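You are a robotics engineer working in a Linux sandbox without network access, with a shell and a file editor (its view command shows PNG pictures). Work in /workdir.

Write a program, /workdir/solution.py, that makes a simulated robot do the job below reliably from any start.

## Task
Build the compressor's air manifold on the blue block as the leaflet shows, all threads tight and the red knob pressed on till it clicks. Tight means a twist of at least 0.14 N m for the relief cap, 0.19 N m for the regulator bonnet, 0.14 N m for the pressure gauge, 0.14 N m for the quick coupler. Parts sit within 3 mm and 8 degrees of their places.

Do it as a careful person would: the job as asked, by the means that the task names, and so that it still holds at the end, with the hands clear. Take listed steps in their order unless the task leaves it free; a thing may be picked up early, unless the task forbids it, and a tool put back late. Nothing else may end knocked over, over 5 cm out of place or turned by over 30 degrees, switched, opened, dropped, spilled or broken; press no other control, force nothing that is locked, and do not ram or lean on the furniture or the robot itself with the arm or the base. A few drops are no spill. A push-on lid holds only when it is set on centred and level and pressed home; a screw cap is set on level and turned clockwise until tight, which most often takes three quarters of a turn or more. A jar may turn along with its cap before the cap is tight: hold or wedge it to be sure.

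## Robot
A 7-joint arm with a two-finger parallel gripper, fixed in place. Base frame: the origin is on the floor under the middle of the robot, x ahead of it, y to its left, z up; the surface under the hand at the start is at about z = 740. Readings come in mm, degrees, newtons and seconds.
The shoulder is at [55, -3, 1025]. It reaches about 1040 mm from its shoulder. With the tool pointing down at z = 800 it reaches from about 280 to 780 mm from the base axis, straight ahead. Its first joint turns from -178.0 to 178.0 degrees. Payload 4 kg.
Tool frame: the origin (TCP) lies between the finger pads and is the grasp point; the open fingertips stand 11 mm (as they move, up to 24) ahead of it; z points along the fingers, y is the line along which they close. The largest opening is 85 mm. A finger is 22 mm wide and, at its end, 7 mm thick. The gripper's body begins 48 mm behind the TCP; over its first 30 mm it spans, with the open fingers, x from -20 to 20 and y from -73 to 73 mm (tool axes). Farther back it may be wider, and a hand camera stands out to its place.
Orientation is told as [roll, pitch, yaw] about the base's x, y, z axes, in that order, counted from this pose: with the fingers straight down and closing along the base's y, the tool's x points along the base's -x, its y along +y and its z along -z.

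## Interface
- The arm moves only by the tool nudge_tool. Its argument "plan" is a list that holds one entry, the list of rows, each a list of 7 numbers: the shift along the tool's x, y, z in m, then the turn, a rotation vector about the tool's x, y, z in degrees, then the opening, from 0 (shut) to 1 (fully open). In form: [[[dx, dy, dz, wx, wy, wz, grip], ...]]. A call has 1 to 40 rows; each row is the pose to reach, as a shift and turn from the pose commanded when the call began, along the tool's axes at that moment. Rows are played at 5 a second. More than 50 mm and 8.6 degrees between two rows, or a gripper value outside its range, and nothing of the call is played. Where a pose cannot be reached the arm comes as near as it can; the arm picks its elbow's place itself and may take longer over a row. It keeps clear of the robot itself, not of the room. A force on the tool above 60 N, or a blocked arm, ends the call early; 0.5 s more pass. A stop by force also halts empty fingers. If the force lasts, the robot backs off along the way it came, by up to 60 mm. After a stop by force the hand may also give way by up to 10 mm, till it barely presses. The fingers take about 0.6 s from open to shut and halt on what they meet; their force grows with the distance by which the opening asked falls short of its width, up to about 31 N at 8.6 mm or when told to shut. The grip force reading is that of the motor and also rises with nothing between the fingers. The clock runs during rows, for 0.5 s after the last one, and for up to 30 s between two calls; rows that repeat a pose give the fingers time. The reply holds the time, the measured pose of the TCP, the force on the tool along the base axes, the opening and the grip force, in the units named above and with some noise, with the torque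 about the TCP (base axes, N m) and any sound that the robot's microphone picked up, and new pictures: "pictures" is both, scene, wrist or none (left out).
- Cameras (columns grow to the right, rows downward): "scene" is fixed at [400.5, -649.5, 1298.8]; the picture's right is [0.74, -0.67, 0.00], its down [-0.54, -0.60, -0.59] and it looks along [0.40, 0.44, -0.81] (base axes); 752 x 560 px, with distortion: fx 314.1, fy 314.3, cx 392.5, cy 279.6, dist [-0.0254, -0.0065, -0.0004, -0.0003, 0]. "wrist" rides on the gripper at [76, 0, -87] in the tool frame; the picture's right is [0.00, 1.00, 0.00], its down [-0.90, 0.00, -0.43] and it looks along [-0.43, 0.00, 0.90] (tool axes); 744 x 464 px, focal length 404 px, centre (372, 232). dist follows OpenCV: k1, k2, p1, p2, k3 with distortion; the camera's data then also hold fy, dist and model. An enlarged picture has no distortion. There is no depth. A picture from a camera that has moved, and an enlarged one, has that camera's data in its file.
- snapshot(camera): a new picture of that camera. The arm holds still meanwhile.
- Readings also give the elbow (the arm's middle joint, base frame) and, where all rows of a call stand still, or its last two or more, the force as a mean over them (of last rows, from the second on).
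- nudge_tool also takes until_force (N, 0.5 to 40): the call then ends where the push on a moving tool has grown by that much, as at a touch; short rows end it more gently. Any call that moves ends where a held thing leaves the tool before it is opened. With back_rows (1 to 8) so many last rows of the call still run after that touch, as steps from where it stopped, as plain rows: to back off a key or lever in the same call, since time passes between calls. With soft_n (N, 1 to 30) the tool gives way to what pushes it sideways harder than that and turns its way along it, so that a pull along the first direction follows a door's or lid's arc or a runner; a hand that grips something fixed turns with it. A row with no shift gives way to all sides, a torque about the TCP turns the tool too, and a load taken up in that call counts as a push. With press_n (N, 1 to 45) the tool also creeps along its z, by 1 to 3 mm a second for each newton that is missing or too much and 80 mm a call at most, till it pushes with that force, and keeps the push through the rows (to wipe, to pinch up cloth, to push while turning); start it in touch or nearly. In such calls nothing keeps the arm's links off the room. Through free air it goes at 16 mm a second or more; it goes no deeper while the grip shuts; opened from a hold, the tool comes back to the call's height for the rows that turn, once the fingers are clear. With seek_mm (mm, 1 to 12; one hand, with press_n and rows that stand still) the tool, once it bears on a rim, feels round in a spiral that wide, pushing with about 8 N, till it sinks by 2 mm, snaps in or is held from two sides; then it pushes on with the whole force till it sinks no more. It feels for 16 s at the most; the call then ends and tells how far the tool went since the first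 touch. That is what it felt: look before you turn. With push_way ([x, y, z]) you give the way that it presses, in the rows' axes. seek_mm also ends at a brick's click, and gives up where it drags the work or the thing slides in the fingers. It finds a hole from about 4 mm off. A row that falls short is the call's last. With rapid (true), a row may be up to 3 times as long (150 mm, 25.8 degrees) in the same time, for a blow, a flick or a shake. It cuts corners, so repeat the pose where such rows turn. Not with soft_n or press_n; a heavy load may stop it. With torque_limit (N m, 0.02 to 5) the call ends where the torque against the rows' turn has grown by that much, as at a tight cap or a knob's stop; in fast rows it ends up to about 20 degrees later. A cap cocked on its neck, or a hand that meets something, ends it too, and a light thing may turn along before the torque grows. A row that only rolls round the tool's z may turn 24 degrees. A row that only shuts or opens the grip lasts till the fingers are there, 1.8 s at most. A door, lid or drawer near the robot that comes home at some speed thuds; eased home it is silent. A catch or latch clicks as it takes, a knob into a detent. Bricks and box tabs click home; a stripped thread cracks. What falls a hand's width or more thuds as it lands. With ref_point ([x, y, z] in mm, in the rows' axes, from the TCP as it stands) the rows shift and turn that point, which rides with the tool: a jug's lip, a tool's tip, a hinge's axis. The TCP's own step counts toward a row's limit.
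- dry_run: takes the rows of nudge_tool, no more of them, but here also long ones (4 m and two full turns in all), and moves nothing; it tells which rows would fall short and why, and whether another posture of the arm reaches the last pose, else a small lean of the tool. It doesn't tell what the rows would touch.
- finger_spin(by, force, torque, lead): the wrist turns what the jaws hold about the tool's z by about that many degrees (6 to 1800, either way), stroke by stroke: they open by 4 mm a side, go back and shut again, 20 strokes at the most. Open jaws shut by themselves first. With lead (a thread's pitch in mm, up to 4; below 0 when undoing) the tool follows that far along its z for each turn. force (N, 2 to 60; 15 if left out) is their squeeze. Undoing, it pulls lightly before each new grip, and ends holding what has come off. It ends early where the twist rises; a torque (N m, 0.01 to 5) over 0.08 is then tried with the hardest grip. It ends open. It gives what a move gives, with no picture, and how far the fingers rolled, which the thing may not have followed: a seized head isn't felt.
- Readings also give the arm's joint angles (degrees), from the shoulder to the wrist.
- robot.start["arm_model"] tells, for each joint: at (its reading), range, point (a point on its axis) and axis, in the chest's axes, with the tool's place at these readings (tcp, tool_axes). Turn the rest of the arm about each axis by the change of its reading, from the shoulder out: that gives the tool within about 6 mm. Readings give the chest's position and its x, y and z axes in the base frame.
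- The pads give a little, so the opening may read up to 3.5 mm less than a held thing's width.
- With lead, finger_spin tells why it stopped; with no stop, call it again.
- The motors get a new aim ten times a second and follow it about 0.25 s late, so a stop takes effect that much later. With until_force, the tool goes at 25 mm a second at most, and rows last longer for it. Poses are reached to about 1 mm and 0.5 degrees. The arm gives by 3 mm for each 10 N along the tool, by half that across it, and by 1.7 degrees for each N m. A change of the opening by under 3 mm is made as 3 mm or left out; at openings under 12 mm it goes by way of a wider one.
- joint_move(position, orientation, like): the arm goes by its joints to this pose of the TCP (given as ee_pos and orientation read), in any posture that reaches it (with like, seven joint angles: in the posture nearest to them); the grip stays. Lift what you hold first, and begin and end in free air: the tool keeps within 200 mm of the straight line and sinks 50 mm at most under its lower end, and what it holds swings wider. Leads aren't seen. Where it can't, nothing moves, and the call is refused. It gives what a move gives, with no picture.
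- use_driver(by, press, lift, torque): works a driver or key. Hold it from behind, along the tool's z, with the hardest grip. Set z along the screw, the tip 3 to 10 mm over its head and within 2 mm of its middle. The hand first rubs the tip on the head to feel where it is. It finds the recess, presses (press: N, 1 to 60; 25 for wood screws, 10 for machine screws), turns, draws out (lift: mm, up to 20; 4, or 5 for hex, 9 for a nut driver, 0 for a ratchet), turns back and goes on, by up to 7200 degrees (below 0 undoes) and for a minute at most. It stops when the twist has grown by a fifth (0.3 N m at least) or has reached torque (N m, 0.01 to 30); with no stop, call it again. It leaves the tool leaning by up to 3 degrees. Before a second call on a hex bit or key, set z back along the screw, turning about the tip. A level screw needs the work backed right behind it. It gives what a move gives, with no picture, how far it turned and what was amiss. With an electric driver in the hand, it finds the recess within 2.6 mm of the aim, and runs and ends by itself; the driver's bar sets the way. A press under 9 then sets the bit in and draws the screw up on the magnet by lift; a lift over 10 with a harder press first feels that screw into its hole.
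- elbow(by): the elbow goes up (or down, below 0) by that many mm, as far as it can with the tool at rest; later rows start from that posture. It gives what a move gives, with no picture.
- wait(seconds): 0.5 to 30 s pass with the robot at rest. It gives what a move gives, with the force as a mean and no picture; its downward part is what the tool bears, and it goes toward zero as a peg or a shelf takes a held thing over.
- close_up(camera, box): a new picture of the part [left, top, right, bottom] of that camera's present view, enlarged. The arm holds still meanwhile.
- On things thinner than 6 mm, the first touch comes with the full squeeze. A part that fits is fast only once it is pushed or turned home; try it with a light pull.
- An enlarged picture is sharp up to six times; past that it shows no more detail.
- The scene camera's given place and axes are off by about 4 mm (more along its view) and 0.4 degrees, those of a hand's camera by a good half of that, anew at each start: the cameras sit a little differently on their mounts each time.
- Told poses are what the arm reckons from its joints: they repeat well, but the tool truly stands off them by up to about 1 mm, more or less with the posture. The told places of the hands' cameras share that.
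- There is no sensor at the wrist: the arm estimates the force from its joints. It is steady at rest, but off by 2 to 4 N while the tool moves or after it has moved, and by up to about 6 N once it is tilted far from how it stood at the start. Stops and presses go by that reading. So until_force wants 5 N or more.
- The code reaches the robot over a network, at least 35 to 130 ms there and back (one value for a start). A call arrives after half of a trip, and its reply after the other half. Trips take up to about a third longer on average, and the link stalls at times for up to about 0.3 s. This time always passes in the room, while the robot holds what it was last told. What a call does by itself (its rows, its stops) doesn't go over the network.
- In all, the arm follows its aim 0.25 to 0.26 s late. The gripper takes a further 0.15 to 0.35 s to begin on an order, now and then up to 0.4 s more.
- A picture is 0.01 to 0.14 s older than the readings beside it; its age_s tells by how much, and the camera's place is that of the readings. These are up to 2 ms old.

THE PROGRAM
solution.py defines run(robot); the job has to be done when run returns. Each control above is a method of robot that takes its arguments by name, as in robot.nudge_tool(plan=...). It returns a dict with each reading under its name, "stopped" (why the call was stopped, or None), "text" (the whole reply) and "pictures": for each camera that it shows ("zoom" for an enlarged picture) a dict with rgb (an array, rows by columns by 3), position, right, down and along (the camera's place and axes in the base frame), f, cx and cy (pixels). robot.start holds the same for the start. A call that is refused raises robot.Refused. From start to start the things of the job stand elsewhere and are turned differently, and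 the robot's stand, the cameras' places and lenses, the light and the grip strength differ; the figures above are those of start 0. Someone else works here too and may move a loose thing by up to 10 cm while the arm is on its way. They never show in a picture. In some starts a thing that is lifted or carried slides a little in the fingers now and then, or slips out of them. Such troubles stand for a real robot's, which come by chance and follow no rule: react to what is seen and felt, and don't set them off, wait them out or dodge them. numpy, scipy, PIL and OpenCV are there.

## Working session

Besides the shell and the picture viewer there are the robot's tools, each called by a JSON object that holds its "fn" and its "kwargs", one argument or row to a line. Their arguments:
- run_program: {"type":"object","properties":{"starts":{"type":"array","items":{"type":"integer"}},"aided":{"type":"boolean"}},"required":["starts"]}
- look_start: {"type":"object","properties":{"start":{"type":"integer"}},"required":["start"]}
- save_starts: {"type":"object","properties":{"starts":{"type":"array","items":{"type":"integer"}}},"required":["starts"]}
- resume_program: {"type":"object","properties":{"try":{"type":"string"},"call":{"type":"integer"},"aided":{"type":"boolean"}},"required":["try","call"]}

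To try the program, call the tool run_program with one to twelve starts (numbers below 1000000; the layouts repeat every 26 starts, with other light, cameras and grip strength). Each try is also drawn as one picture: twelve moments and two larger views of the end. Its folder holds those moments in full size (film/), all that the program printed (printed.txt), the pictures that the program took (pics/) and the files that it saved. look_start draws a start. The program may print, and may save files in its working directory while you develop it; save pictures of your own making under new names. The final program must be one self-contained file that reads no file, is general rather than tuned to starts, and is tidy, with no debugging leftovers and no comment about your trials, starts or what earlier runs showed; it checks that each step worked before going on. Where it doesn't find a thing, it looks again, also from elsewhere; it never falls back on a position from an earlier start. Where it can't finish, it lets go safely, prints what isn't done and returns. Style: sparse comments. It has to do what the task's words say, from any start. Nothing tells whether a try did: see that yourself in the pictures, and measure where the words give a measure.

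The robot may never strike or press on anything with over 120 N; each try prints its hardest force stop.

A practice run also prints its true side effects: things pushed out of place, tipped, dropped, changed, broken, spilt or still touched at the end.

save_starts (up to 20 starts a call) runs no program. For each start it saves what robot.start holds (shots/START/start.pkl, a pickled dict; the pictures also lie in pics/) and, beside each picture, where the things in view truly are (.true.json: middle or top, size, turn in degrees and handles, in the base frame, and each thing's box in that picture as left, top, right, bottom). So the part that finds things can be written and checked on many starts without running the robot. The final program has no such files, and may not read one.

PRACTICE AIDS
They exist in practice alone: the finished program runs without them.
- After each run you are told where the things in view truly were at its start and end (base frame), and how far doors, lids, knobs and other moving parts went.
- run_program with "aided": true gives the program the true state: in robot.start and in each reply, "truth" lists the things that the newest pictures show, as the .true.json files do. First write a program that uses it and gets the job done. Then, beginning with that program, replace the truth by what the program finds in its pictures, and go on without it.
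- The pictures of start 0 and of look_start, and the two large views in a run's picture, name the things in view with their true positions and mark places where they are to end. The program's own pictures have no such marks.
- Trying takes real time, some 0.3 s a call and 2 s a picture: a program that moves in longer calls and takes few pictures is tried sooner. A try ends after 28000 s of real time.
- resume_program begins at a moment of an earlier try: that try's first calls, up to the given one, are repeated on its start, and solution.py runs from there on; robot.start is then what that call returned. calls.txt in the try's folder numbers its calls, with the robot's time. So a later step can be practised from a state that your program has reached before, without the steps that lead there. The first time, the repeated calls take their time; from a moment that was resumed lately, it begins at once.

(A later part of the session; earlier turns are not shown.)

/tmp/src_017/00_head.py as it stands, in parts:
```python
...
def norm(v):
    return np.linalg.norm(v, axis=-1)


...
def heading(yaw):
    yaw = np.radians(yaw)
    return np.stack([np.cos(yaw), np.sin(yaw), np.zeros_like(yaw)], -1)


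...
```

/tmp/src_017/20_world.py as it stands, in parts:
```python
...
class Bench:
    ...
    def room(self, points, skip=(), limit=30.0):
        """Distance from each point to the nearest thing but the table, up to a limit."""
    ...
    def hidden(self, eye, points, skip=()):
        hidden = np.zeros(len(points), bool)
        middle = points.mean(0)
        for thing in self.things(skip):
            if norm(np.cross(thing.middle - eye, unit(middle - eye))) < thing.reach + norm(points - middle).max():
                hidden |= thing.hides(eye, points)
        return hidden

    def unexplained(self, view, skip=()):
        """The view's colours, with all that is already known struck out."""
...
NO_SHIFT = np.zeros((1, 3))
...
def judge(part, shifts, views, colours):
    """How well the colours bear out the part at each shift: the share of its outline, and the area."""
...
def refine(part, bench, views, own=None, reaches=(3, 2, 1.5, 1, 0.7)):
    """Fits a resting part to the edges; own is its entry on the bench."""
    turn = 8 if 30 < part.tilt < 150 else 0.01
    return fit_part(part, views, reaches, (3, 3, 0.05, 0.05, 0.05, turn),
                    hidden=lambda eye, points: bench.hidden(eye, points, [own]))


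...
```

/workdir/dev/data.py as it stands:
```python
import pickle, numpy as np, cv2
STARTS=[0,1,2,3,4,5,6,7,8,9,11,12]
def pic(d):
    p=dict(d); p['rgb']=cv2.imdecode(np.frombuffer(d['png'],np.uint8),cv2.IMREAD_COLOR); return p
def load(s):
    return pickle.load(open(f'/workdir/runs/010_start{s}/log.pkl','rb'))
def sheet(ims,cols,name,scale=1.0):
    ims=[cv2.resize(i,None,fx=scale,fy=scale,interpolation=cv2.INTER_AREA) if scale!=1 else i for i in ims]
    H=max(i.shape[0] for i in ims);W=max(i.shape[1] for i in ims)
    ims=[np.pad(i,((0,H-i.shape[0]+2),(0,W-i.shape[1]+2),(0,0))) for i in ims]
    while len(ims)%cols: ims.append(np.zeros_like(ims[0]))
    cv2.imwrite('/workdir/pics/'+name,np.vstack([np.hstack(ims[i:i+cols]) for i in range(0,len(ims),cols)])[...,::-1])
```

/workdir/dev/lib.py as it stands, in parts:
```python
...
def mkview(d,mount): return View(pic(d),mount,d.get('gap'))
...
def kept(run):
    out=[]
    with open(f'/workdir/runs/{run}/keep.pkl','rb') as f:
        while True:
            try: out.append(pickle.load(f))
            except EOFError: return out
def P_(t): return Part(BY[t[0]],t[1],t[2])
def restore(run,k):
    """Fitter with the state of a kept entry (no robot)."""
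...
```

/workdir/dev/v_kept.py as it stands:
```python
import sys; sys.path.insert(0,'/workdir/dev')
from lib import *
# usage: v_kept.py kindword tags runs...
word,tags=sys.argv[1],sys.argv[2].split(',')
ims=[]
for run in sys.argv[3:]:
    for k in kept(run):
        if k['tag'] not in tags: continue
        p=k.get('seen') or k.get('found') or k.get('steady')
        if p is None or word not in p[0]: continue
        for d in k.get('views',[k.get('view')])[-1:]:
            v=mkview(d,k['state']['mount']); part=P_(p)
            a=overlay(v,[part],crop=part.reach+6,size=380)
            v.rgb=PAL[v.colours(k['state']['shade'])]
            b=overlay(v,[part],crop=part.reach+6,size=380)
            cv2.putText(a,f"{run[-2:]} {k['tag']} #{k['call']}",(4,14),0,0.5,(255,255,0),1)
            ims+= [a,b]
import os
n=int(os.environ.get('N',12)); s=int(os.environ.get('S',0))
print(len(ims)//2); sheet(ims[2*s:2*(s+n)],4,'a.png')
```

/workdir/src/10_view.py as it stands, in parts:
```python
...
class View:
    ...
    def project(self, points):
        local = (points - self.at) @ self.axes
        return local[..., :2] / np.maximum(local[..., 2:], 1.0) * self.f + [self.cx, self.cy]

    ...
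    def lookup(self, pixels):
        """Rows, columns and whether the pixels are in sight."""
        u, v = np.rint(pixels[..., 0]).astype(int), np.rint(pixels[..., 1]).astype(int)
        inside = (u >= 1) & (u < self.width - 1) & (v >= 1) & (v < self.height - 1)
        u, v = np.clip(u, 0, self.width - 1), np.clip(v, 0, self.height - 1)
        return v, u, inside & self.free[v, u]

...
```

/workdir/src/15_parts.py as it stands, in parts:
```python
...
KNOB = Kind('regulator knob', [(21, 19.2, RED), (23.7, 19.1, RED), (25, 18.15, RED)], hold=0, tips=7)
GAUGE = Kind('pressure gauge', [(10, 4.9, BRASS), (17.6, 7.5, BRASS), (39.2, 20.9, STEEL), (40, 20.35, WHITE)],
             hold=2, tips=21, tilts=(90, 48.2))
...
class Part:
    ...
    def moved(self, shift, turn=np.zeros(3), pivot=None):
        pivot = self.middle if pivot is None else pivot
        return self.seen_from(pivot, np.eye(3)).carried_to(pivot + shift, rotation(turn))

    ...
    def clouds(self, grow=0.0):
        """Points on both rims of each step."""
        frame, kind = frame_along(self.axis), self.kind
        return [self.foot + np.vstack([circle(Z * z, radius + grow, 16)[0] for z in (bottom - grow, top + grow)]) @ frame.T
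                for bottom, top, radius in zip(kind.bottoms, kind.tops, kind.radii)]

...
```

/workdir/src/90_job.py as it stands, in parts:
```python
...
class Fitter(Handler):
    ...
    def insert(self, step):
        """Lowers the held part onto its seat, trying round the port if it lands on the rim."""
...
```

View /workdir/pics/a.png

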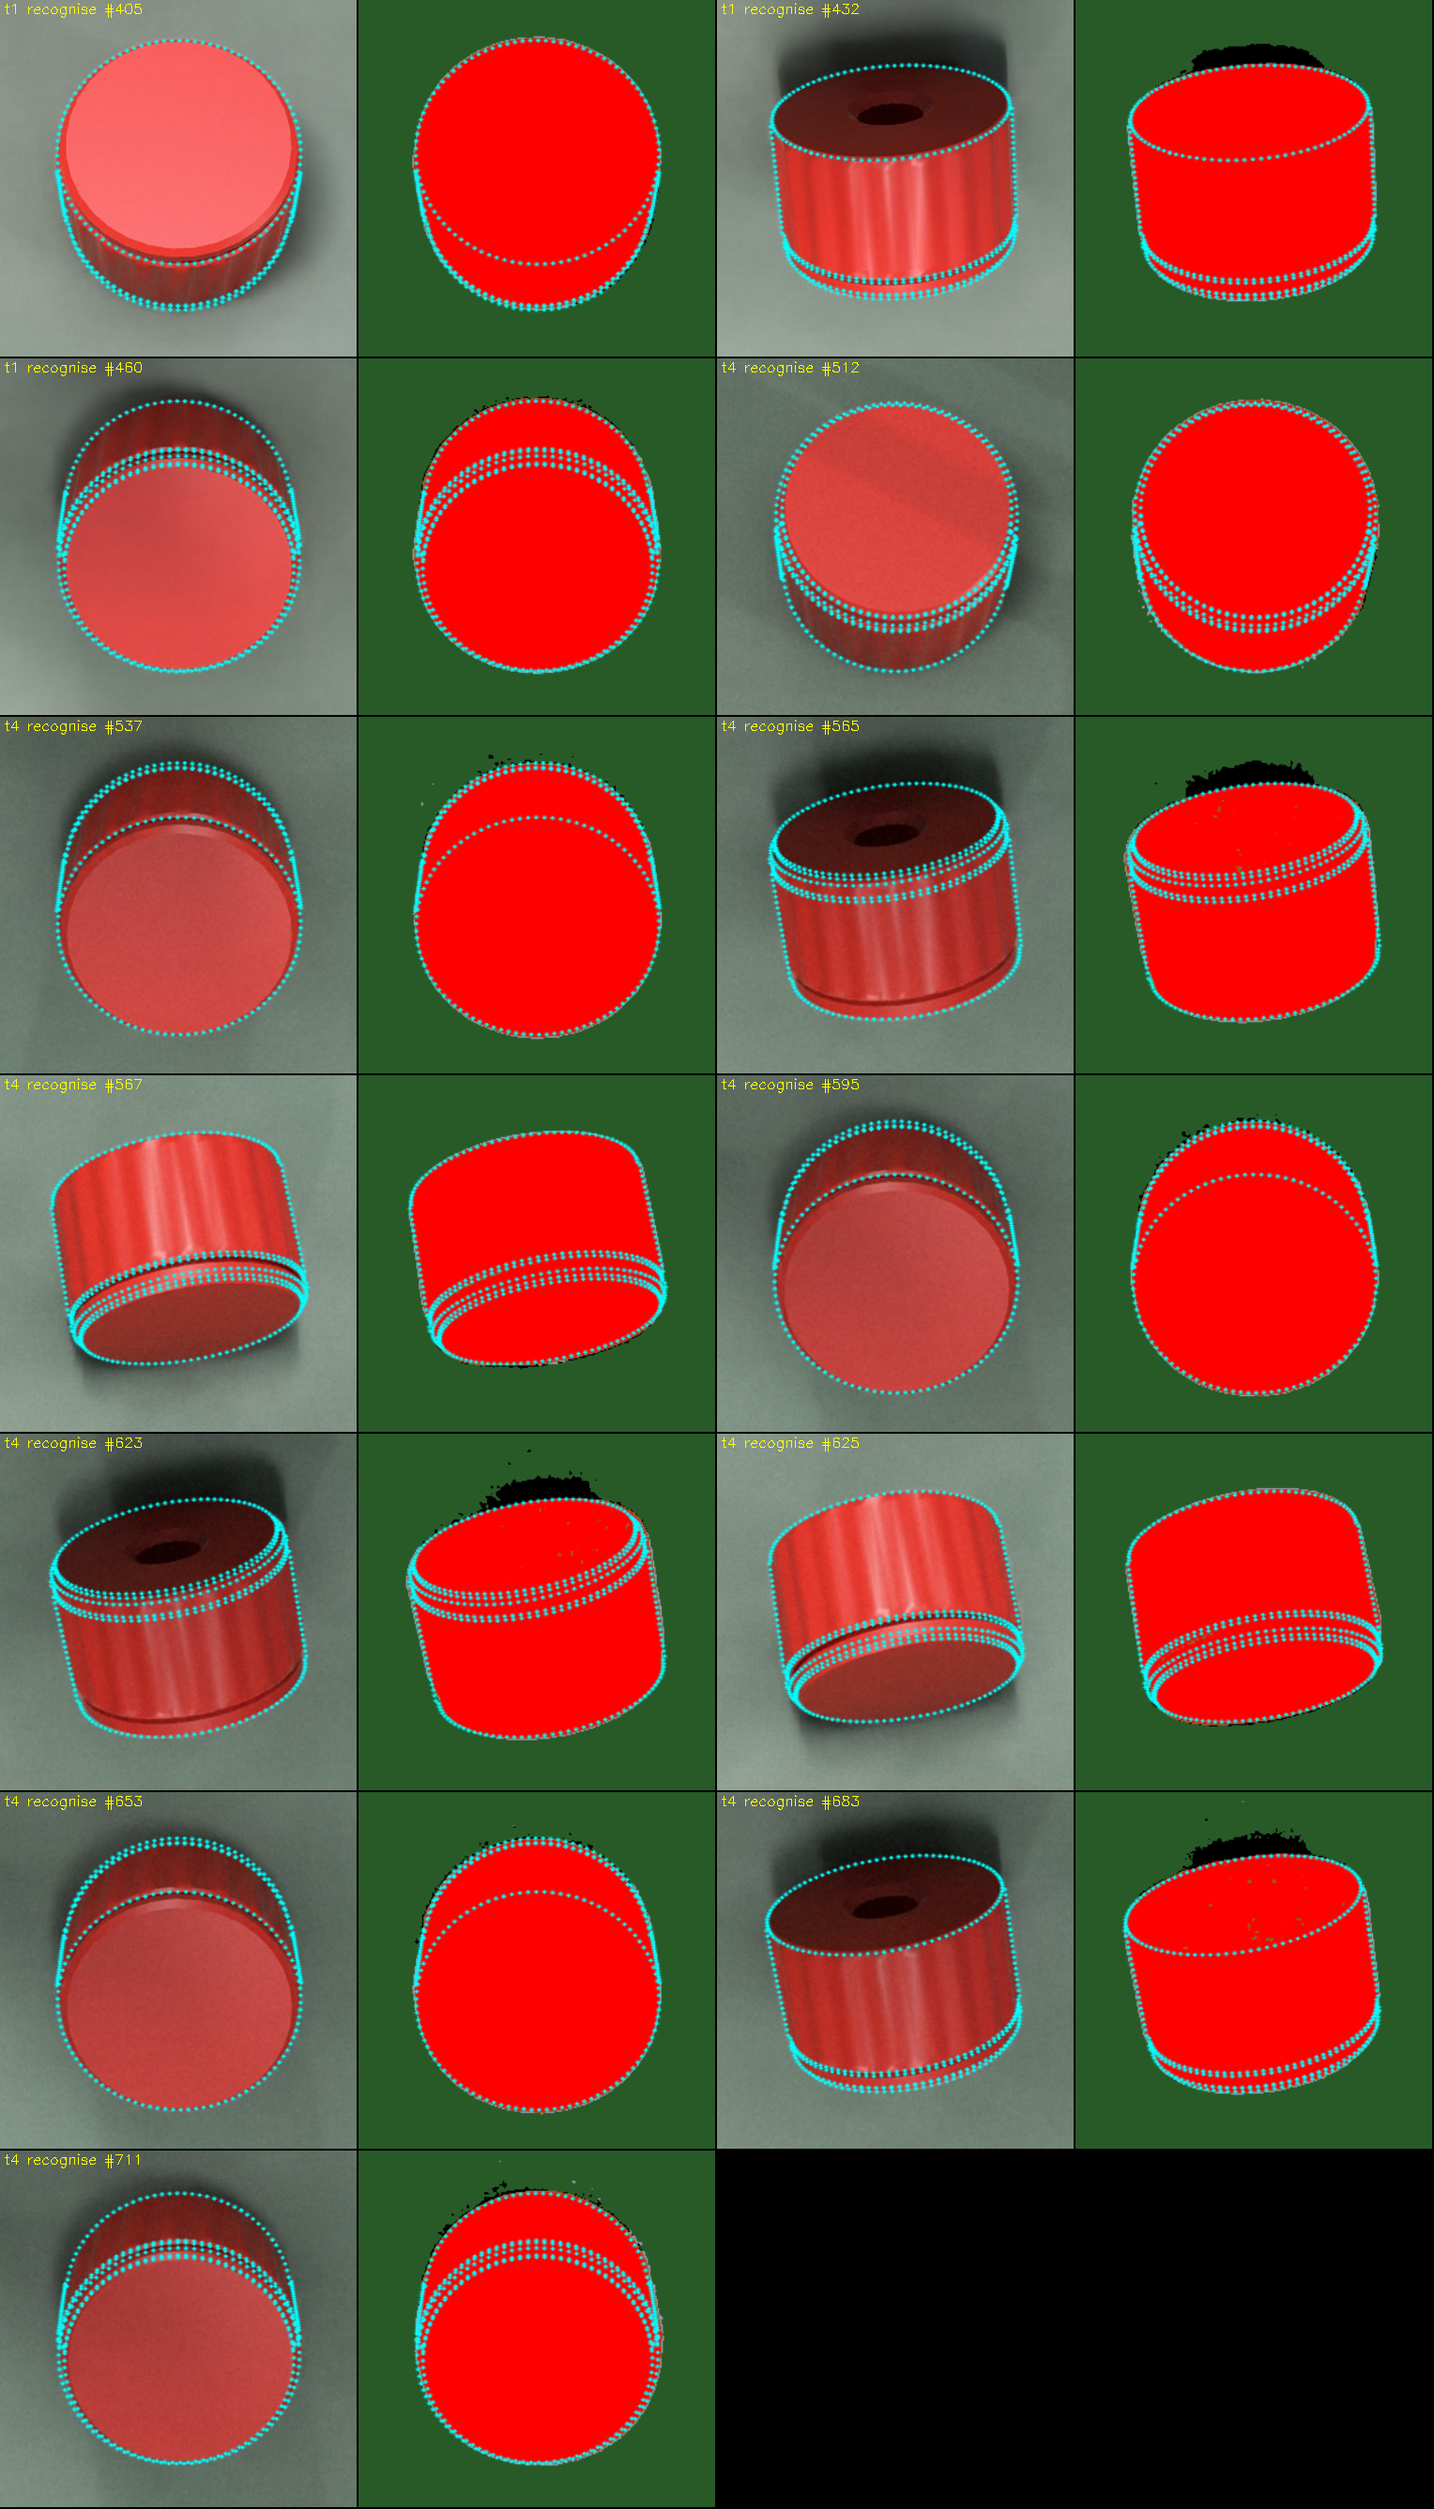

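```bash
cd /workdir && grep -n -E "gauge|STOCK|SEARCH|TROUBLE" runs/019_start9/log.txt | cut -c1-220 | head -40; for s in 0 1 2 3 4 5 6 7 8 11 12; do echo -- $s; grep -E "STOCK" runs/019_start$s/log.txt | cut -c1-200 | head -6; done
```

```text
4:  67.8 #31   STOCK gone ['small spring'] new [] missing ['small spring']
13: 120.4 #68   STOCK gone [] new [('small spring', 'tb [ 1.3  1.  -2. ] tilt 0/0')] missing []
14: 120.4 #68 SEARCH small spring []
128: 737.7 #459 ===== pressure gauge
129: 742.9 #462   recognise pressure gauge 1.26
130: 749.6 #465   recognise pressure gauge 1.23
131: 749.6 #466 inspect pressure gauge tb [ 1.4 -0.  -2. ] tilt 180/180 moved [-0.4 -0.2 -0. ]
133: 767.3 #479 pick pressure gauge cost 4.06 lean 60 slant 120 w 41.8 gap 41.9 grip 44.9 J [ 12.  90.  75.  54. -19.  56. -85.]
135: 786.7 #492   recognise pressure gauge 1.25
136: 790.6 #495   recognise pressure gauge 1.05
137: 790.6 #496   STOCK gone ['pressure gauge'] new [] missing ['pressure gauge']
138: 790.6 #496 inspect pressure gauge LOST
139: 800.2 #501   STOCK gone [] new [] missing ['pressure gauge']
140: 821.0 #518   STOCK gone [] new [] missing ['pressure gauge']
141: 821.0 #518 SEARCH pressure gauge ['pressure gauge']
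142: 832.5 #523   STOCK gone [] new [('pressure gauge', 'tb [ 1.  -0.3 -1.9] tilt 90/90')] missing []
143: 832.5 #523 SEARCH pressure gauge []
144: 836.1 #526   recognise pressure gauge 1.28
145: 840.0 #529   recognise pressure gauge 1.11
146: 840.0 #530   STOCK gone ['pressure gauge'] new [] missing ['pressure gauge']
147: 840.0 #530 inspect pressure gauge LOST
148: 848.8 #535   STOCK gone [] new [] missing ['pressure gauge']
149: 871.2 #553   STOCK gone [] new [] missing ['pressure gauge']
150: 871.2 #553 SEARCH pressure gauge ['pressure gauge']
151: 882.5 #558   STOCK gone [] new [('pressure gauge', 'tb [ 0.9 -0.3 -1.9] tilt 90/90')] missing []
152: 882.5 #558 SEARCH pressure gauge []
153: 882.5 #558 TROUBLE the pressure gauge is nowhere to be seen
154: 885.8 #560 ===== pressure gauge
155: 889.1 #563   recognise pressure gauge 1.26
156: 893.0 #566   recognise pressure gauge 1.07
157: 893.0 #567   STOCK gone ['pressure gauge'] new [] missing ['pressure gauge']
158: 893.0 #567 inspect pressure gauge LOST
159: 901.8 #572   STOCK gone [] new [] missing ['pressure gauge']
160: 924.8 #591   STOCK gone [] new [] missing ['pressure gauge']
161: 924.8 #591 SEARCH pressure gauge ['pressure gauge']
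162: 935.2 #596   STOCK gone [] new [('pressure gauge', 'tb [ 1.1 -0.1 -1.9] tilt 90/90')] missing []
163: 935.2 #596 SEARCH pressure gauge []
164: 938.4 #599   recognise pressure gauge 1.26
165: 942.4 #602   recognise pressure gauge 1.1
166: 942.4 #603   STOCK gone ['pressure gauge'] new [] missing ['pressure gauge']
-- 0
1018.5 #641   STOCK gone [] new [('quick coupler', 'tb [ 2.  -0.3 -0.7] tilt 90/90')] missing []
-- 1
 166.1 #109   STOCK gone [] new [('relief cap', 'tb [-0.8  0.7 -1.3] tilt 94/94')] missing []
 490.9 #312   STOCK gone ['pressure gauge'] new [] missing ['pressure gauge']
 538.9 #338   STOCK gone [] new [('pressure gauge', 'tb [-1.4  0.5 -0.7] tilt 0/0')] missing []
-- 2
 210.1 #137   STOCK gone [] new [('relief cap', 'tb [ 0.7  0.8 -1.8] tilt 94/94')] missing []
-- 3
1039.8 #654   STOCK gone [] new [('quick coupler', 'tb [-0.3 -0.7 -0.6] tilt 90/90')] missing []
1071.6 #677   STOCK gone [] new [] missing ['quick coupler']
1114.8 #707   STOCK gone [] new [('quick coupler', 'tb [-1.4 -1.8 -1.6] tilt 90/90')] missing []
-- 4
  61.0 #31   STOCK gone ['small spring'] new [] missing ['small spring']
 101.2 #59   STOCK gone [] new [] missing ['small spring']
 142.7 #87   STOCK gone [] new [] missing ['small spring']
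 187.3 #121   STOCK gone [] new [('small spring', 'tb [-0.9 -0.4 -1.3] tilt 0/0')] missing []
 261.9 #179   STOCK gone ['pressure gauge'] new [('relief cap', 'tb [-0.6 -0.5 -1.9] tilt 94/94'), ('pressure gauge', 'tb [-0.2 -0.2 -1.2] tilt 90/90')] missing []
 351.1 #247   STOCK gone [] new [('relief cap', 'tb [-0.5 -0.6 -1.3] tilt 0/0')] missing []
-- 5
-- 6
-- 7
-- 8
1304.4 #815   STOCK gone [] new [('quick coupler', 'tb [ 0.   0.5 -2.1] tilt 90/90')] missing []
-- 11
1112.4 #667   STOCK gone [] new [] missing ['quick coupler']
1159.0 #697   STOCK gone [] new [] missing ['quick coupler']
1203.9 #727   STOCK gone [] new [] missing ['quick coupler']
1344.6 #798   STOCK gone [] new [('quick coupler', 'tb [ 0.4  1.5 -1.5] tilt 90/90')] missing []
-- 12
```

```bash
cd /workdir && N=8 python3 dev/v_kept.py gauge recognise 019_start9 019_start0 019_start1
```

```text
36
```

View /workdir/pics/a.png

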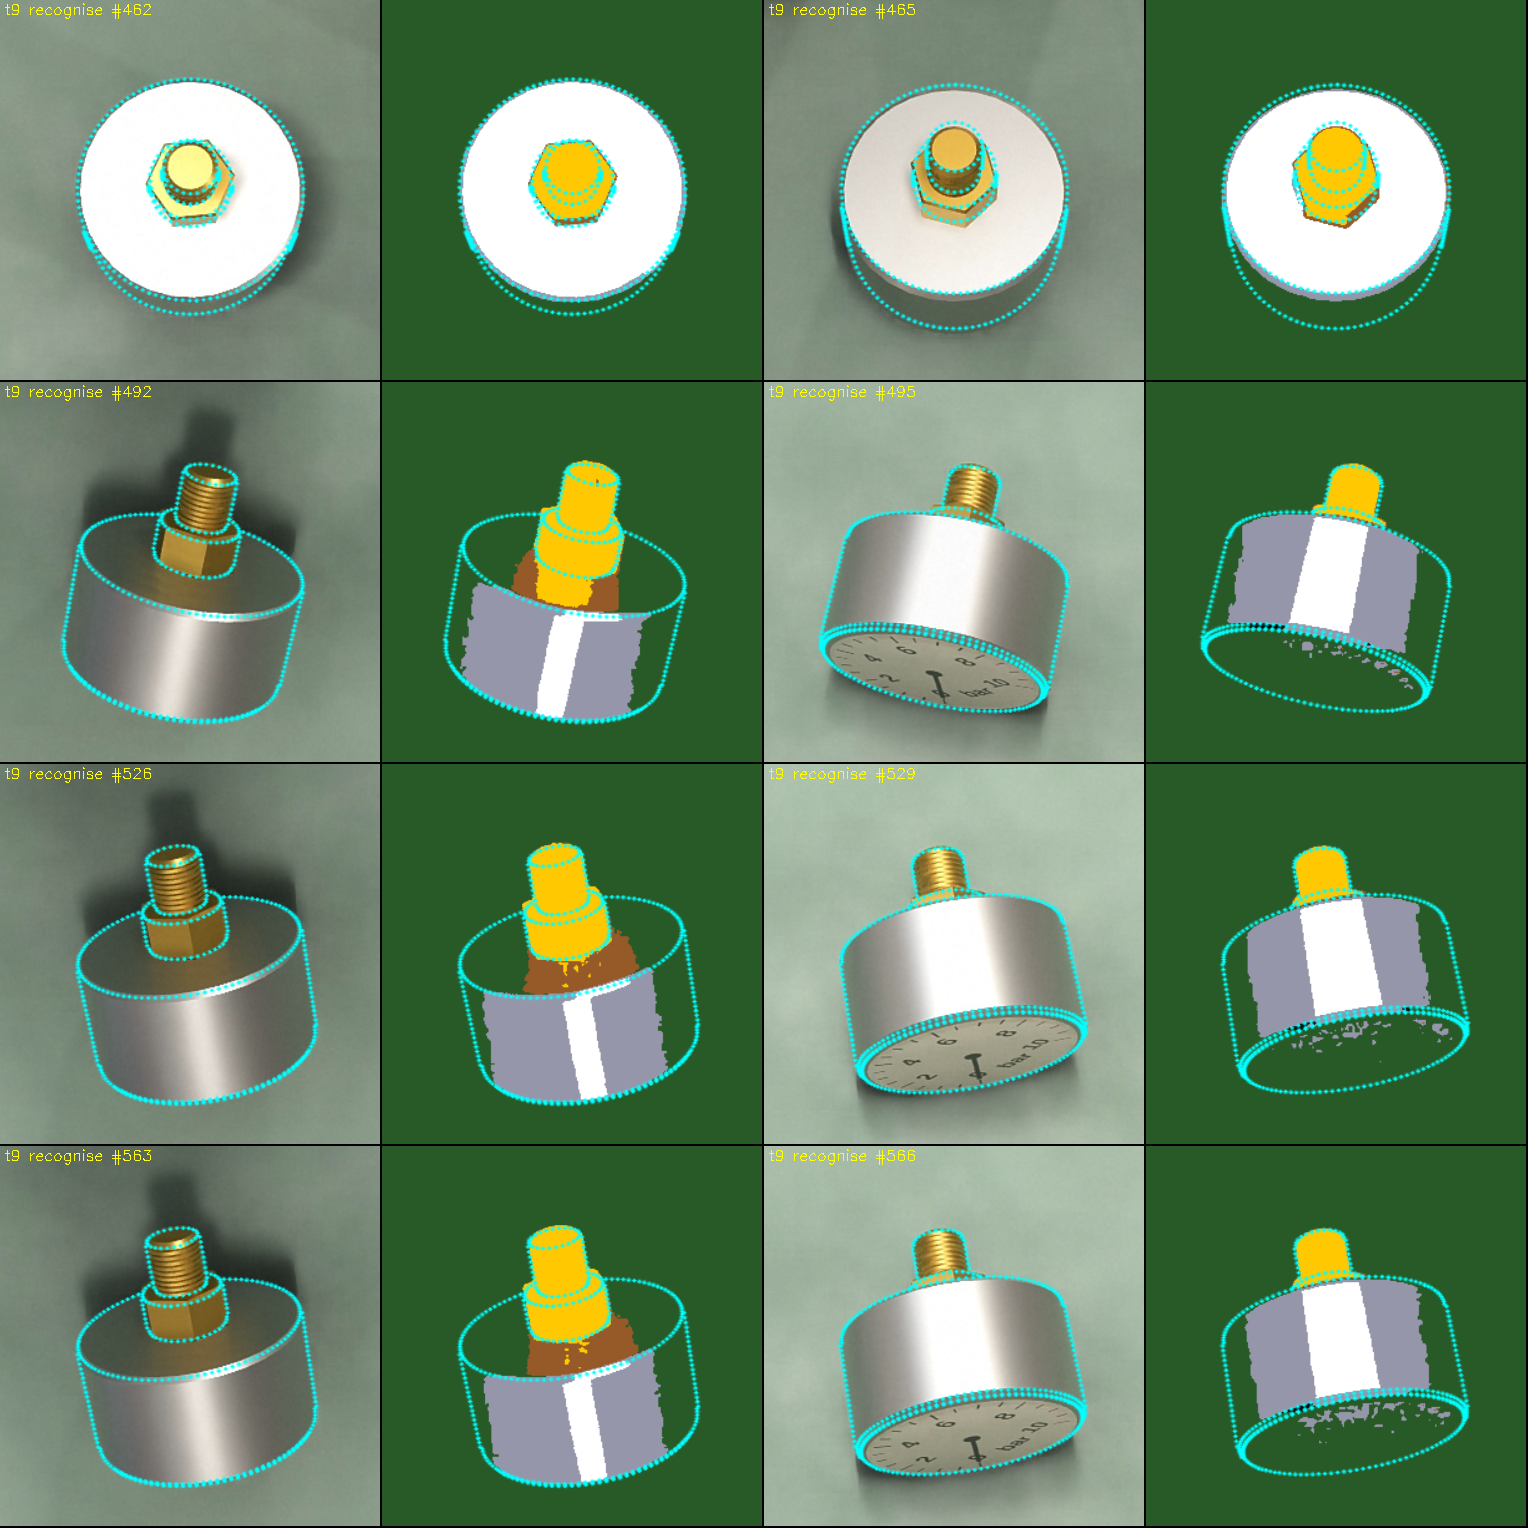

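```bash
cd /workdir && sed -i 's/(39.2, 20.9, STEEL), (40, 20.35, WHITE)\]/(39.2, 20.9, STEEL), (40, 20.35, STEEL)]/' src/15_parts.py && cat > dev/t_stock.py <<'E'
import sys; sys.path.insert(0,'/workdir/dev')
from lib import *
import collections
res=collections.defaultdict(list); rng=np.random.default_rng(0)
for run in sys.argv[1:]:
    n=0
    for k in kept(run):
        if k['tag']!='stock': continue
        n+=1
        if n>5: break
        w=restore(run,k); b=w.bench
        views=[mkview(d,k['state']['mount']) for d in k['views']]
        b.loose=[P_(p) for p in k['before']]
        for part in list(b.loose):
            tr=[t for t in k['truth'] if t['name']==part.kind.name and norm(np.array(t['centre'])-part.middle)<8]
            for fake in (0,1):
                p=part.moved(heading(rng.uniform(0,360))*50) if fake else part
                if fake and (b.room(np.vstack(p.clouds()),[]).min()<3): continue
                if not fake and not tr: continue
                outline=np.vstack(p.clouds(-1.0))
                clear=[v for v in views if v.lookup(v.project(outline))[2].mean()>0.9 and b.hidden(v.at,outline,[part]).mean()<0.3]
                if not clear: continue
                skip=[] if fake else [part]
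                sh=judge(p,NO_SHIFT,clear,[b.unexplained(v,skip) for v in clear])[0][0]
                ag=refine(p,b,clear,None if fake else part)[1]
                res[part.kind.name,fake].append((sh,ag))
                if not fake and sh<0.3: print(run,k['call'],part.kind.name,len(clear),round(sh,2),round(ag,2))
for key in sorted(res):
    a=np.array(res[key]); print(key,len(a),'share',np.percentile(a[:,0],[0,50,100]).round(2),'agree',np.percentile(a[:,1],[0,10,50,90,100]).round(2))
E
python3 dev/t_stock.py 019_start9 019_start4 019_start1 019_start3 019_start11 019_start2
```

```text
019_start9 31 small spring 1 0.12 0.75
019_start9 496 pressure gauge 1 0.3 0.57
019_start4 31 small spring 1 0.15 0.55
019_start4 179 pressure gauge 1 0.06 0.59
019_start1 312 pressure gauge 1 0.13 0.48
('large spring', 0) 5 share [0.74 0.81 0.93] agree [0.52 0.58 0.69 0.75 0.78]
('large spring', 1) 3 share [-1.   -0.96 -0.52] agree [0.02 0.03 0.06 0.1  0.11]
('pressure gauge', 0) 4 share [0.06 0.22 0.41] agree [0.48 0.51 0.58 0.75 0.81]
('pressure gauge', 1) 3 share [-0.32 -0.3  -0.3 ] agree [0.01 0.02 0.03 0.04 0.04]
('quick coupler', 0) 11 share [0.38 0.7  0.79] agree [0.51 0.52 0.58 0.7  0.82]
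('quick coupler', 1) 5 share [-0.63 -0.62 -0.35] agree [0. 0. 0. 0. 0.]
('regulator bonnet', 0) 2 share [0.65 0.66 0.67] agree [0.67 0.67 0.69 0.7  0.71]
('regulator knob', 0) 2 share [0.85 0.88 0.92] agree [0.55 0.55 0.55 0.55 0.55]
('regulator knob', 1) 1 share [-1. -1. -1.] agree [0.02 0.02 0.02 0.02 0.02]
('regulator piston', 0) 4 share [0.56 0.76 0.78] agree [0.44 0.49 0.61 0.69 0.72]
('regulator piston', 1) 3 share [-1. -1. -1.] agree [0. 0. 0. 0. 0.]
('relief cap', 0) 4 share [0.57 0.69 0.91] agree [0.46 0.51 0.7  0.77 0.77]
('relief cap', 1) 1 share [-1. -1. -1.] agree [0. 0. 0. 0. 0.]
('relief poppet', 0) 4 share [0.66 0.76 0.77] agree [0.66 0.68 0.72 0.82 0.86]
('relief poppet', 1) 3 share [-1. -1. -1.] agree [0. 0. 0. 0. 0.]
('small spring', 0) 2 share [0.12 0.13 0.15] agree [0.55 0.57 0.65 0.73 0.75]
('small spring', 1) 1 share [-0.06 -0.06 -0.06] agree [0.2 0.2 0.2 0.2 0.2]
('valve pin', 0) 4 share [0.65 0.69 0.82] agree [0.5  0.52 0.57 0.63 0.66]
('valve pin', 1) 4 share [-1. -1. -1.] agree [0. 0. 0. 0. 0.]
```

```bash
cd /workdir && grep -n -A14 "===== regulator bonnet" runs/019_start9/log.txt | cut -c1-200; grep -A22 "===== pressure gauge" runs/019_start8/log.txt | cut -c1-200; grep -h "held SLID" runs/019_start*/log.txt | cut -c1-200; grep -E "twist|=====" runs/019_start2/log.txt | awk '/=====/{printf "\n%s %s:",$4,$5} /twist/{printf " %s",$4}'
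```

```text
92: 502.4 #325 ===== regulator bonnet
93- 506.9 #328   recognise regulator bonnet 1.53
94- 511.1 #330   recognise regulator bonnet 1.56
95- 511.1 #331 inspect regulator bonnet tb [ 0.4 -0.5 -2.2] tilt 108/108 moved [-15.1  -0.8 -14.4]
96- 522.1 #337   hover share 0.78 agree 0.77 [-0.65  0.67 -0.  ] tb [ 1.1 -1.2 -2.2] tilt 108/108
97- 533.5 #345 pick regulator bonnet cost 5.55 lean 48 slant 60 w 32.0 gap 32.5 grip 45.0 J [ -39.   48.   21.  124. -107.   58.  -18.]
98- 540.4 #348   held  [0.87 0.44 0.47] tip 0.13 [1.08 1.09] tb [-0.2 -2.9 -2. ] tilt 2/0 gap 31.9
99- 558.2 #359   recognise regulator bonnet 1.73
100- 558.2 #360 inspect regulator bonnet tb [ 1.6 -0.8 -2.5] tilt 0/0 moved [-2.3 -1.8  0. ]
101- 564.3 #365   hover share 0.79 agree 0.85 [ 0.33 -0.04  0.  ] tb [ 1.3 -0.7 -2.5] tilt 0/0
102- 575.4 #373 pick regulator bonnet cost 1.51 lean 0 slant 0 w 32.0 gap 31.6 grip 44.8 J [ -8.  30.  -4. 114.   3.  36. -68.]
103- 585.1 #379   sight [ 0.48  0.02 -0.  ] 0.97
104- 585.1 #380   held SLID [-0.01  0.38  4.6 ] tip 1.35 [1.22 1.29] tb [ 0.7  1.5 -1.5] tilt 1/0 gap 31.6
105- 602.2 #388 insert regulator bonnet shift [0. 0.] off [0.69 0.83 3.11] foot 3.11 [0.1 0.5 2.7]
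106- 603.4 #390   held  [-0.01  0.34  1.52] tip 1.73 [1.25 1.35] tb [0.5 1.2 1.8] tilt 0/0 gap 31.6
 822.9 #527 ===== pressure gauge
 827.8 #530   recognise pressure gauge 1.79
 827.8 #531 inspect pressure gauge tb [-0.3  1.6 -1.4] tilt 0/0 moved [-0.5  0.6 -0. ]
 835.3 #536   hover share 0.75 agree 0.86 [ 0.03  0.69 -0.  ] tb [-0.4  0.9 -1.4] tilt 0/0
 846.0 #544 pick pressure gauge cost 2.44 lean 22 slant 22 w 41.8 gap 41.4 grip 27.5 J [-37.  66.   7.  44. -13.  48.  14.]
 849.4 #546   held SLID [-0.38  0.82  6.43] tip 1.25 [1.33 1.39] tb [ 0.5  0.4 -5.8] tilt 0/0 gap 41.1
 864.3 #557   recognise pressure gauge 1.79
 864.3 #558 inspect pressure gauge tb [ 0.1  1.5 -1.4] tilt 0/0 moved [-0.4 -0.8 -0. ]
 867.9 #561   hover share 0.66 agree 0.71 [ 0.48 -0.31 -0.  ] tb [-0.4  1.8 -1.4] tilt 0/0
 878.2 #569 pick pressure gauge cost 1.42 lean 0 slant 0 w 41.8 gap 42.2 grip 28.4 J [-34.  42.   8.  93.  -8.  46.  66.]
 883.8 #574   sight [-0.08 -0.08  0.  ] 0.98
 883.8 #575   held  [-0.    0.46  0.29] tip 1.18 [1.03 1.06] tb [ 0.2 -0.  -1.1] tilt 0/0 gap 42.2
 893.5 #582 insert pressure gauge shift [0. 0.] off [0.04 0.36 3.1 ] foot 3.1 [0.2 2.3 1.5]
 894.7 #584   held  [-0.    0.81  0.33] tip 2.05 [1.06 1.1 ] tb [ 0.1 -0.  -1.1] tilt 0/0 gap 42.2
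 903.5 #591 insert pressure gauge shift [1.1 0. ] off [ 0.46 -0.1   3.3 ] foot 3.3 [-0.9  2.   1.9]
 904.6 #593   held  [-0.01  0.43  0.4 ] tip 1.75 [1.11 1.2 ] tb [ 0.1  1.  -1.1] tilt 1/0 gap 42.2
 914.0 #600 insert pressure gauge shift [-1.1  0. ] off [-0.99  0.25 -0.5 ] foot -0.49 [-0.7 -0.5  1.9]
 917.5 #601   stroke 110 [0.1 0.  2.1] 0.21 
 925.6 #604   stroke 220 [-0.66  0.91  1.61] -0.02 
 933.6 #607   stroke 330 [-0.56  1.01  2.22] 0.13 
 941.6 #610   stroke 440 [-0.86  0.81  2.02] -0.06 
 949.4 #613   stroke 550 [-0.66  0.81  1.93] -0.13 
 957.3 #616   stroke 660 [-1.16  0.61  1.93] 0.04 
 445.6 #272   held SLID [ 0.85 -0.66  3.26] tip 1.66 [1.16 1.4 ] tb [ 1.   1.7 -0.9] tilt 1/0 gap 16.7
 131.7 #84   held SLID [0.   0.03 3.17] tip 10.43 [0.89 0.96] tb [ 0.1  0.4 -0.5] tilt 0/0 gap 12.9
  87.0 #46   held SLID [0.23 0.41 6.18] tip 9.0 [1.59 1.8 ] tb [ 0.6 -1.  -2. ] tilt 1/0 gap 12.3
 467.4 #288   held SLID [-0.01 -0.42  4.08] tip 1.87 [0.69 0.77] tb [-0.7 -0.8 -5.3] tilt 1/0 gap 35.1
 608.6 #381   held SLID [ 3.01 -0.13  0.02] tip 0.54 [1.23 1.2 ] tb [-1.1  2.2 -0.6] tilt 0/0 gap 51.7
 431.1 #276   held SLID [ 0.01 -0.32  3.4 ] tip 0.92 [1.14 1.13] tb [ 0.  -0.4 -4. ] tilt 0/0 gap 35.2
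1137.8 #722   held SLID [ 2.61 -0.16  1.77] tip 1.31 [1.43 1.36] tb [ 0.9  1.4 -0.7] tilt 0/0 gap 24.4
1364.5 #858   held SLID [0.01 0.05 4.28] tip 1.71 [0.93 1.03] tb [-0.   0.7 -4. ] tilt 1/0 gap 24.0
 321.2 #223   held SLID [2.29 0.45 2.45] tip 0.92 [1.09 1.11] tb [-0.6  2.3 -1.2] tilt 1/0 gap 22.8
 557.2 #352   held SLID [ 2.39  1.36 -0.37] tip 0.79 [1.32 1.36] tb [-1.2 -1.2  0.6] tilt 1/0 gap 51.7
 601.8 #384   held SLID [ 0.01 -0.37  3.64] tip 1.25 [1.29 1.42] tb [-0.3  0.4 -0.6] tilt 0/0 gap 31.9
1213.6 #721   held SLID [ 2.75 -0.1   1.54] tip 1.98 [1.36 1.28] tb [ 0.   1.3 -0.4] tilt 0/0 gap 24.7
1031.3 #597   held SLID [0.22 0.81 2.81] tip 0.19 [1.26 1.26] tb [ 0.3 -2.4 -2.1] tilt 90/90 gap 24.9
 189.5 #117   held SLID [-0.    0.81  3.63] tip 3.19 [1.63 1.78] tb [-0.5 -0.1 -2.2] tilt 98/94 gap 26.7
 630.2 #401   held SLID [-0.   -1.07  2.44] tip 0.19 [1.33 1.28] tb [-0.7  0.7 -0.5] tilt 0/0 gap 32.0
 470.0 #305   held SLID [0.   0.21 4.11] tip 8.64 [0.88 1.3 ] tb [-0.1  0.6 -1.2] tilt 0/0 gap 21.1
 849.4 #546   held SLID [-0.38  0.82  6.43] tip 1.25 [1.33 1.39] tb [ 0.5  0.4 -5.8] tilt 0/0 gap 41.1
 585.1 #380   held SLID [-0.01  0.38  4.6 ] tip 1.35 [1.22 1.29] tb [ 0.7  1.5 -1.5] tilt 1/0 gap 31.6

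relief poppet:
small spring:
relief cap:
relief cap: 0.15 0.34 0.42 0.3 0.22 0.16 0.04 -0.02 0.01 0.03 0.1 -0.03 0.04 0.04 0.01
valve pin:
regulator piston:
large spring:
regulator bonnet: 0.08 0.28 0.42 0.25 0.47 0.47 0.5 0.42 0.43 0.31 0.33 0.3 0.45 0.48 0.3
regulator knob:
pressure gauge: 0.28 0.14 0.14 0.48 0.4 0.15 0.26 0.52
quick coupler: 0.17 0.46 0.32 0.22 0.22 0.16 0.25 0.23 0.32 0.16 0.13 -0.02 0.09 0.01 0.17
quick coupler: 0.18 0.41 0.28 0.42 0.17 0.12 0.12 0.07 0.22 0.07 0.18 0.04 0.01 0.04 0.29
```

```bash
cd /workdir && cat dev/v_slid.py; cat dev/t_held.py; python3 dev/v_slid.py 019
```

```text
import sys,glob,os; sys.path.insert(0,'/workdir/dev')
from lib import *
ims=[]
for run in sorted(glob.glob('/workdir/runs/%s_start*'%sys.argv[1])):
    run=os.path.basename(run)
    for k in kept(run):
        if k['tag']!='held': continue
        p,s=P_(k['part']),P_(k['steady'])
        if norm(p.middle-s.middle)<1.5 and angle_between(p.axis,s.axis)<1: continue
        v=mkview(k['view'],k['state']['mount'])
        a=overlay(v,[s],crop=p.reach+8,size=300,extra=p.edges(v.at)[0][::3])
        cv2.putText(a,f"{run[9:]} #{k['call']}",(4,16),0,0.6,(255,255,0),2); ims.append(a)
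s=int(os.environ.get('S',0)); sheet(ims[s:s+20],5,'a.png')
import sys; sys.path.insert(0,'/workdir/dev')
from lib import *
res={}; ims=[]
for run in sys.argv[1:]:
    last=None; K=kept(run); w=restore(run,K[0])
    for k in K:
        if k['tag']=='hover': last=None
        if k['tag']!='held' or last: continue
        last=1; S=k['state']
        if k['part'][0]=='relief poppet' and k['call']>200: continue
        for n in ('at','frame','gap'): setattr(w.arm,n,S[n])
        w.held=P_(S['held']); v=mkview(k['view'],S['mount']); w.arm.look=lambda *a:v; got={}; w.note=lambda tag,**kk:got.update(kk)
        w.look_at_held(); part=got['part']; top=angle_between(S['frame'][:,2],-Z)<3 and part.tilt<5
        res.setdefault((part.kind.name,top),[]).append([*got['shift'],angle_between(got['seen'].axis,part.axis),got['scores'][0]])
        if got['scores'][0]<1 or norm(got['shift'])>2.5: ims.append(overlay(v,[got['seen']],crop=part.reach+8,size=300))
np.set_printoptions(precision=1,suppress=True,linewidth=220)
for (n,top),r in sorted(res.items()):
    r=np.array(r)[:8]; print('%-16s'%n,'top ' if top else 'side','x',r[:,0],'z',r[:,2],'rot',r[:,3].max().round(1),'score',r[:,4].min().round(2))
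sheet(ims[:15],5,'a.png')
```

View /workdir/pics/a.png

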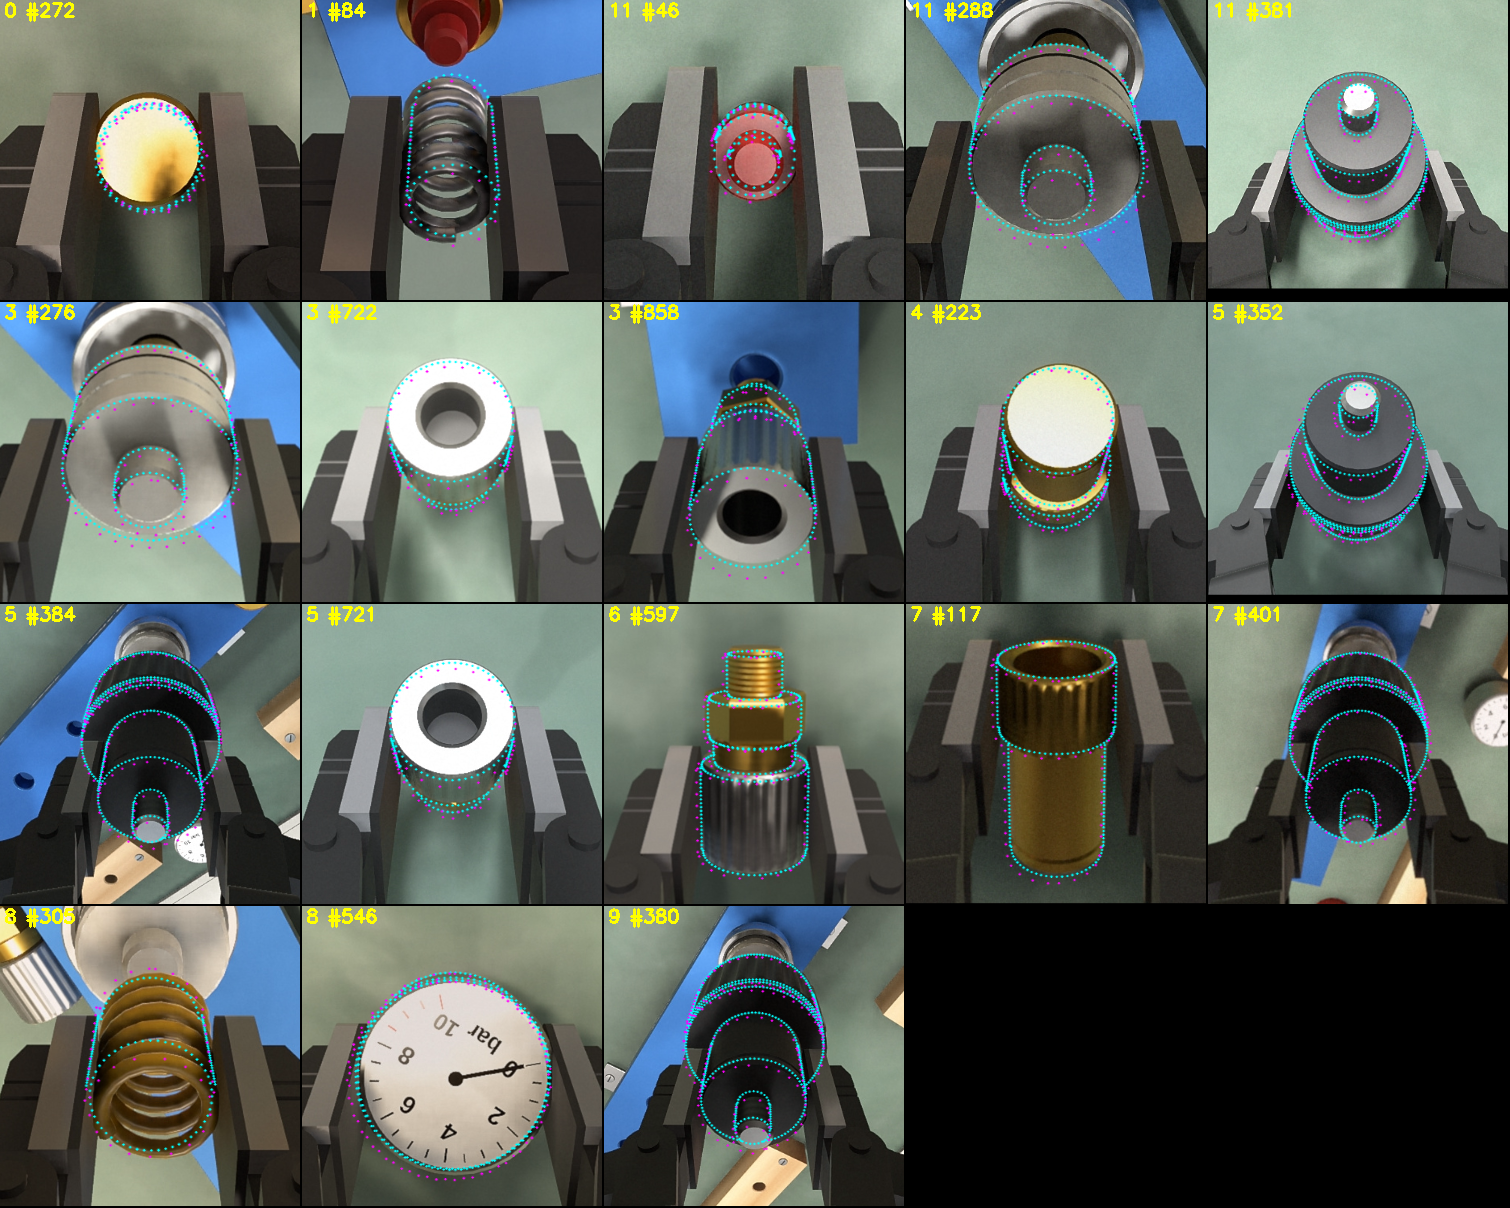

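```bash
cd /workdir && sed -i 's/r=np.array(r)\[:8\]/r=np.array(r)[:12]/' dev/t_held.py && python3 dev/t_held.py $(ls runs | grep 019_) | grep -E "top " | cut -c1-230
```

```text
large spring     top  x [ 0. -0. -0. -0. -0. -0. -0.  0. -0. -0. -0. -0.] z [ 0.6 -0.4 -0.  -0.6  1.2 -0.2  1.8  0.1 -0.5 -0.7 -0.5 -0.6] rot 8.6 score 0.95
pressure gauge   top  x [-0. -0. -0. -0. -0. -0. -0. -0. -0. -0. -0.] z [-0.8 -1.1 -1.  -0.4 -0.1  0.9 -0.8 -1.2 -1.5  1.8  0.3] rot 0.0 score 1.22
quick coupler    top  x [-0.  0.  0.  0.  0. -0.  0.  0. -0.  0.  0.  0.] z [ 1.6  0.2  1.4  0.1  0.2  2.5  0.7  0.7 -0.2  0.   0.3  4.3] rot 0.0 score 0.78
regulator bonnet top  x [-0. -0.  0.  0. -0. -0.  0.  0. -0. -0.  0. -0.] z [-0.5  2.1  1.1  1.1 -0.3  0.5 -0.3  3.7  2.2  2.4  0.2  4.6] rot 0.0 score 1.22
regulator knob   top  x [-0.  0. -0.  0. -0. -0. -0.  0. -0.  0. -0. -0.] z [ 0.1  0.5  0.1  0.   0.   0.3  1.   0.3 -0.3  0.6 -0.1 -0.2] rot 0.0 score 1.63
regulator piston top  x [ 0.  0. -0. -0. -0. -0. -0. -0. -0.  0.  0. -0.] z [ 0.4  0.1  4.1 -0.4  0.3  3.8  1.6  0.3  0.3  1.8  0.6  0.5] rot 0.0 score 0.67
relief cap       top  x [ 0.  0.  0. -0. -0. -0. -0. -0. -0. -0. -0. -0.] z [ 1.3  0.4  0.7  0.8  0.9 -0.6 -2.   0.9  0.8  2.4 -0.3 -1.2] rot 0.0 score 1.44
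relief poppet    top  x [-0.  0. -0. -0.  0. -0. -0. -0.  0. -0. -0. -0.] z [-0.7  0.6 -0.9 -1.1  0.7 -0.5 -0.8 -0.7  0.3  0.1 -0.4 -0.7] rot 0.0 score 1.28
small spring     top  x [-0. -0.  0. -0.  0. -0.  0.  0. -0. -0. -0.  0.] z [-0.8  2.7  0.6 -0.5  0.1 -0.4  0.3  0.4 -0.4 -0.6 -0.   0.5] rot 0.0 score 0.81
valve pin        top  x [-0.  0.  0. -0. -0. -0. -0. -0.  0. -0.  0. -0.] z [-0.7 -0.4 -0.2 -0.4 -0.  -0.3  0.5 -0.4  0.  -0.7 -0.1 -0.6] rot 0.0 score 1.56
```

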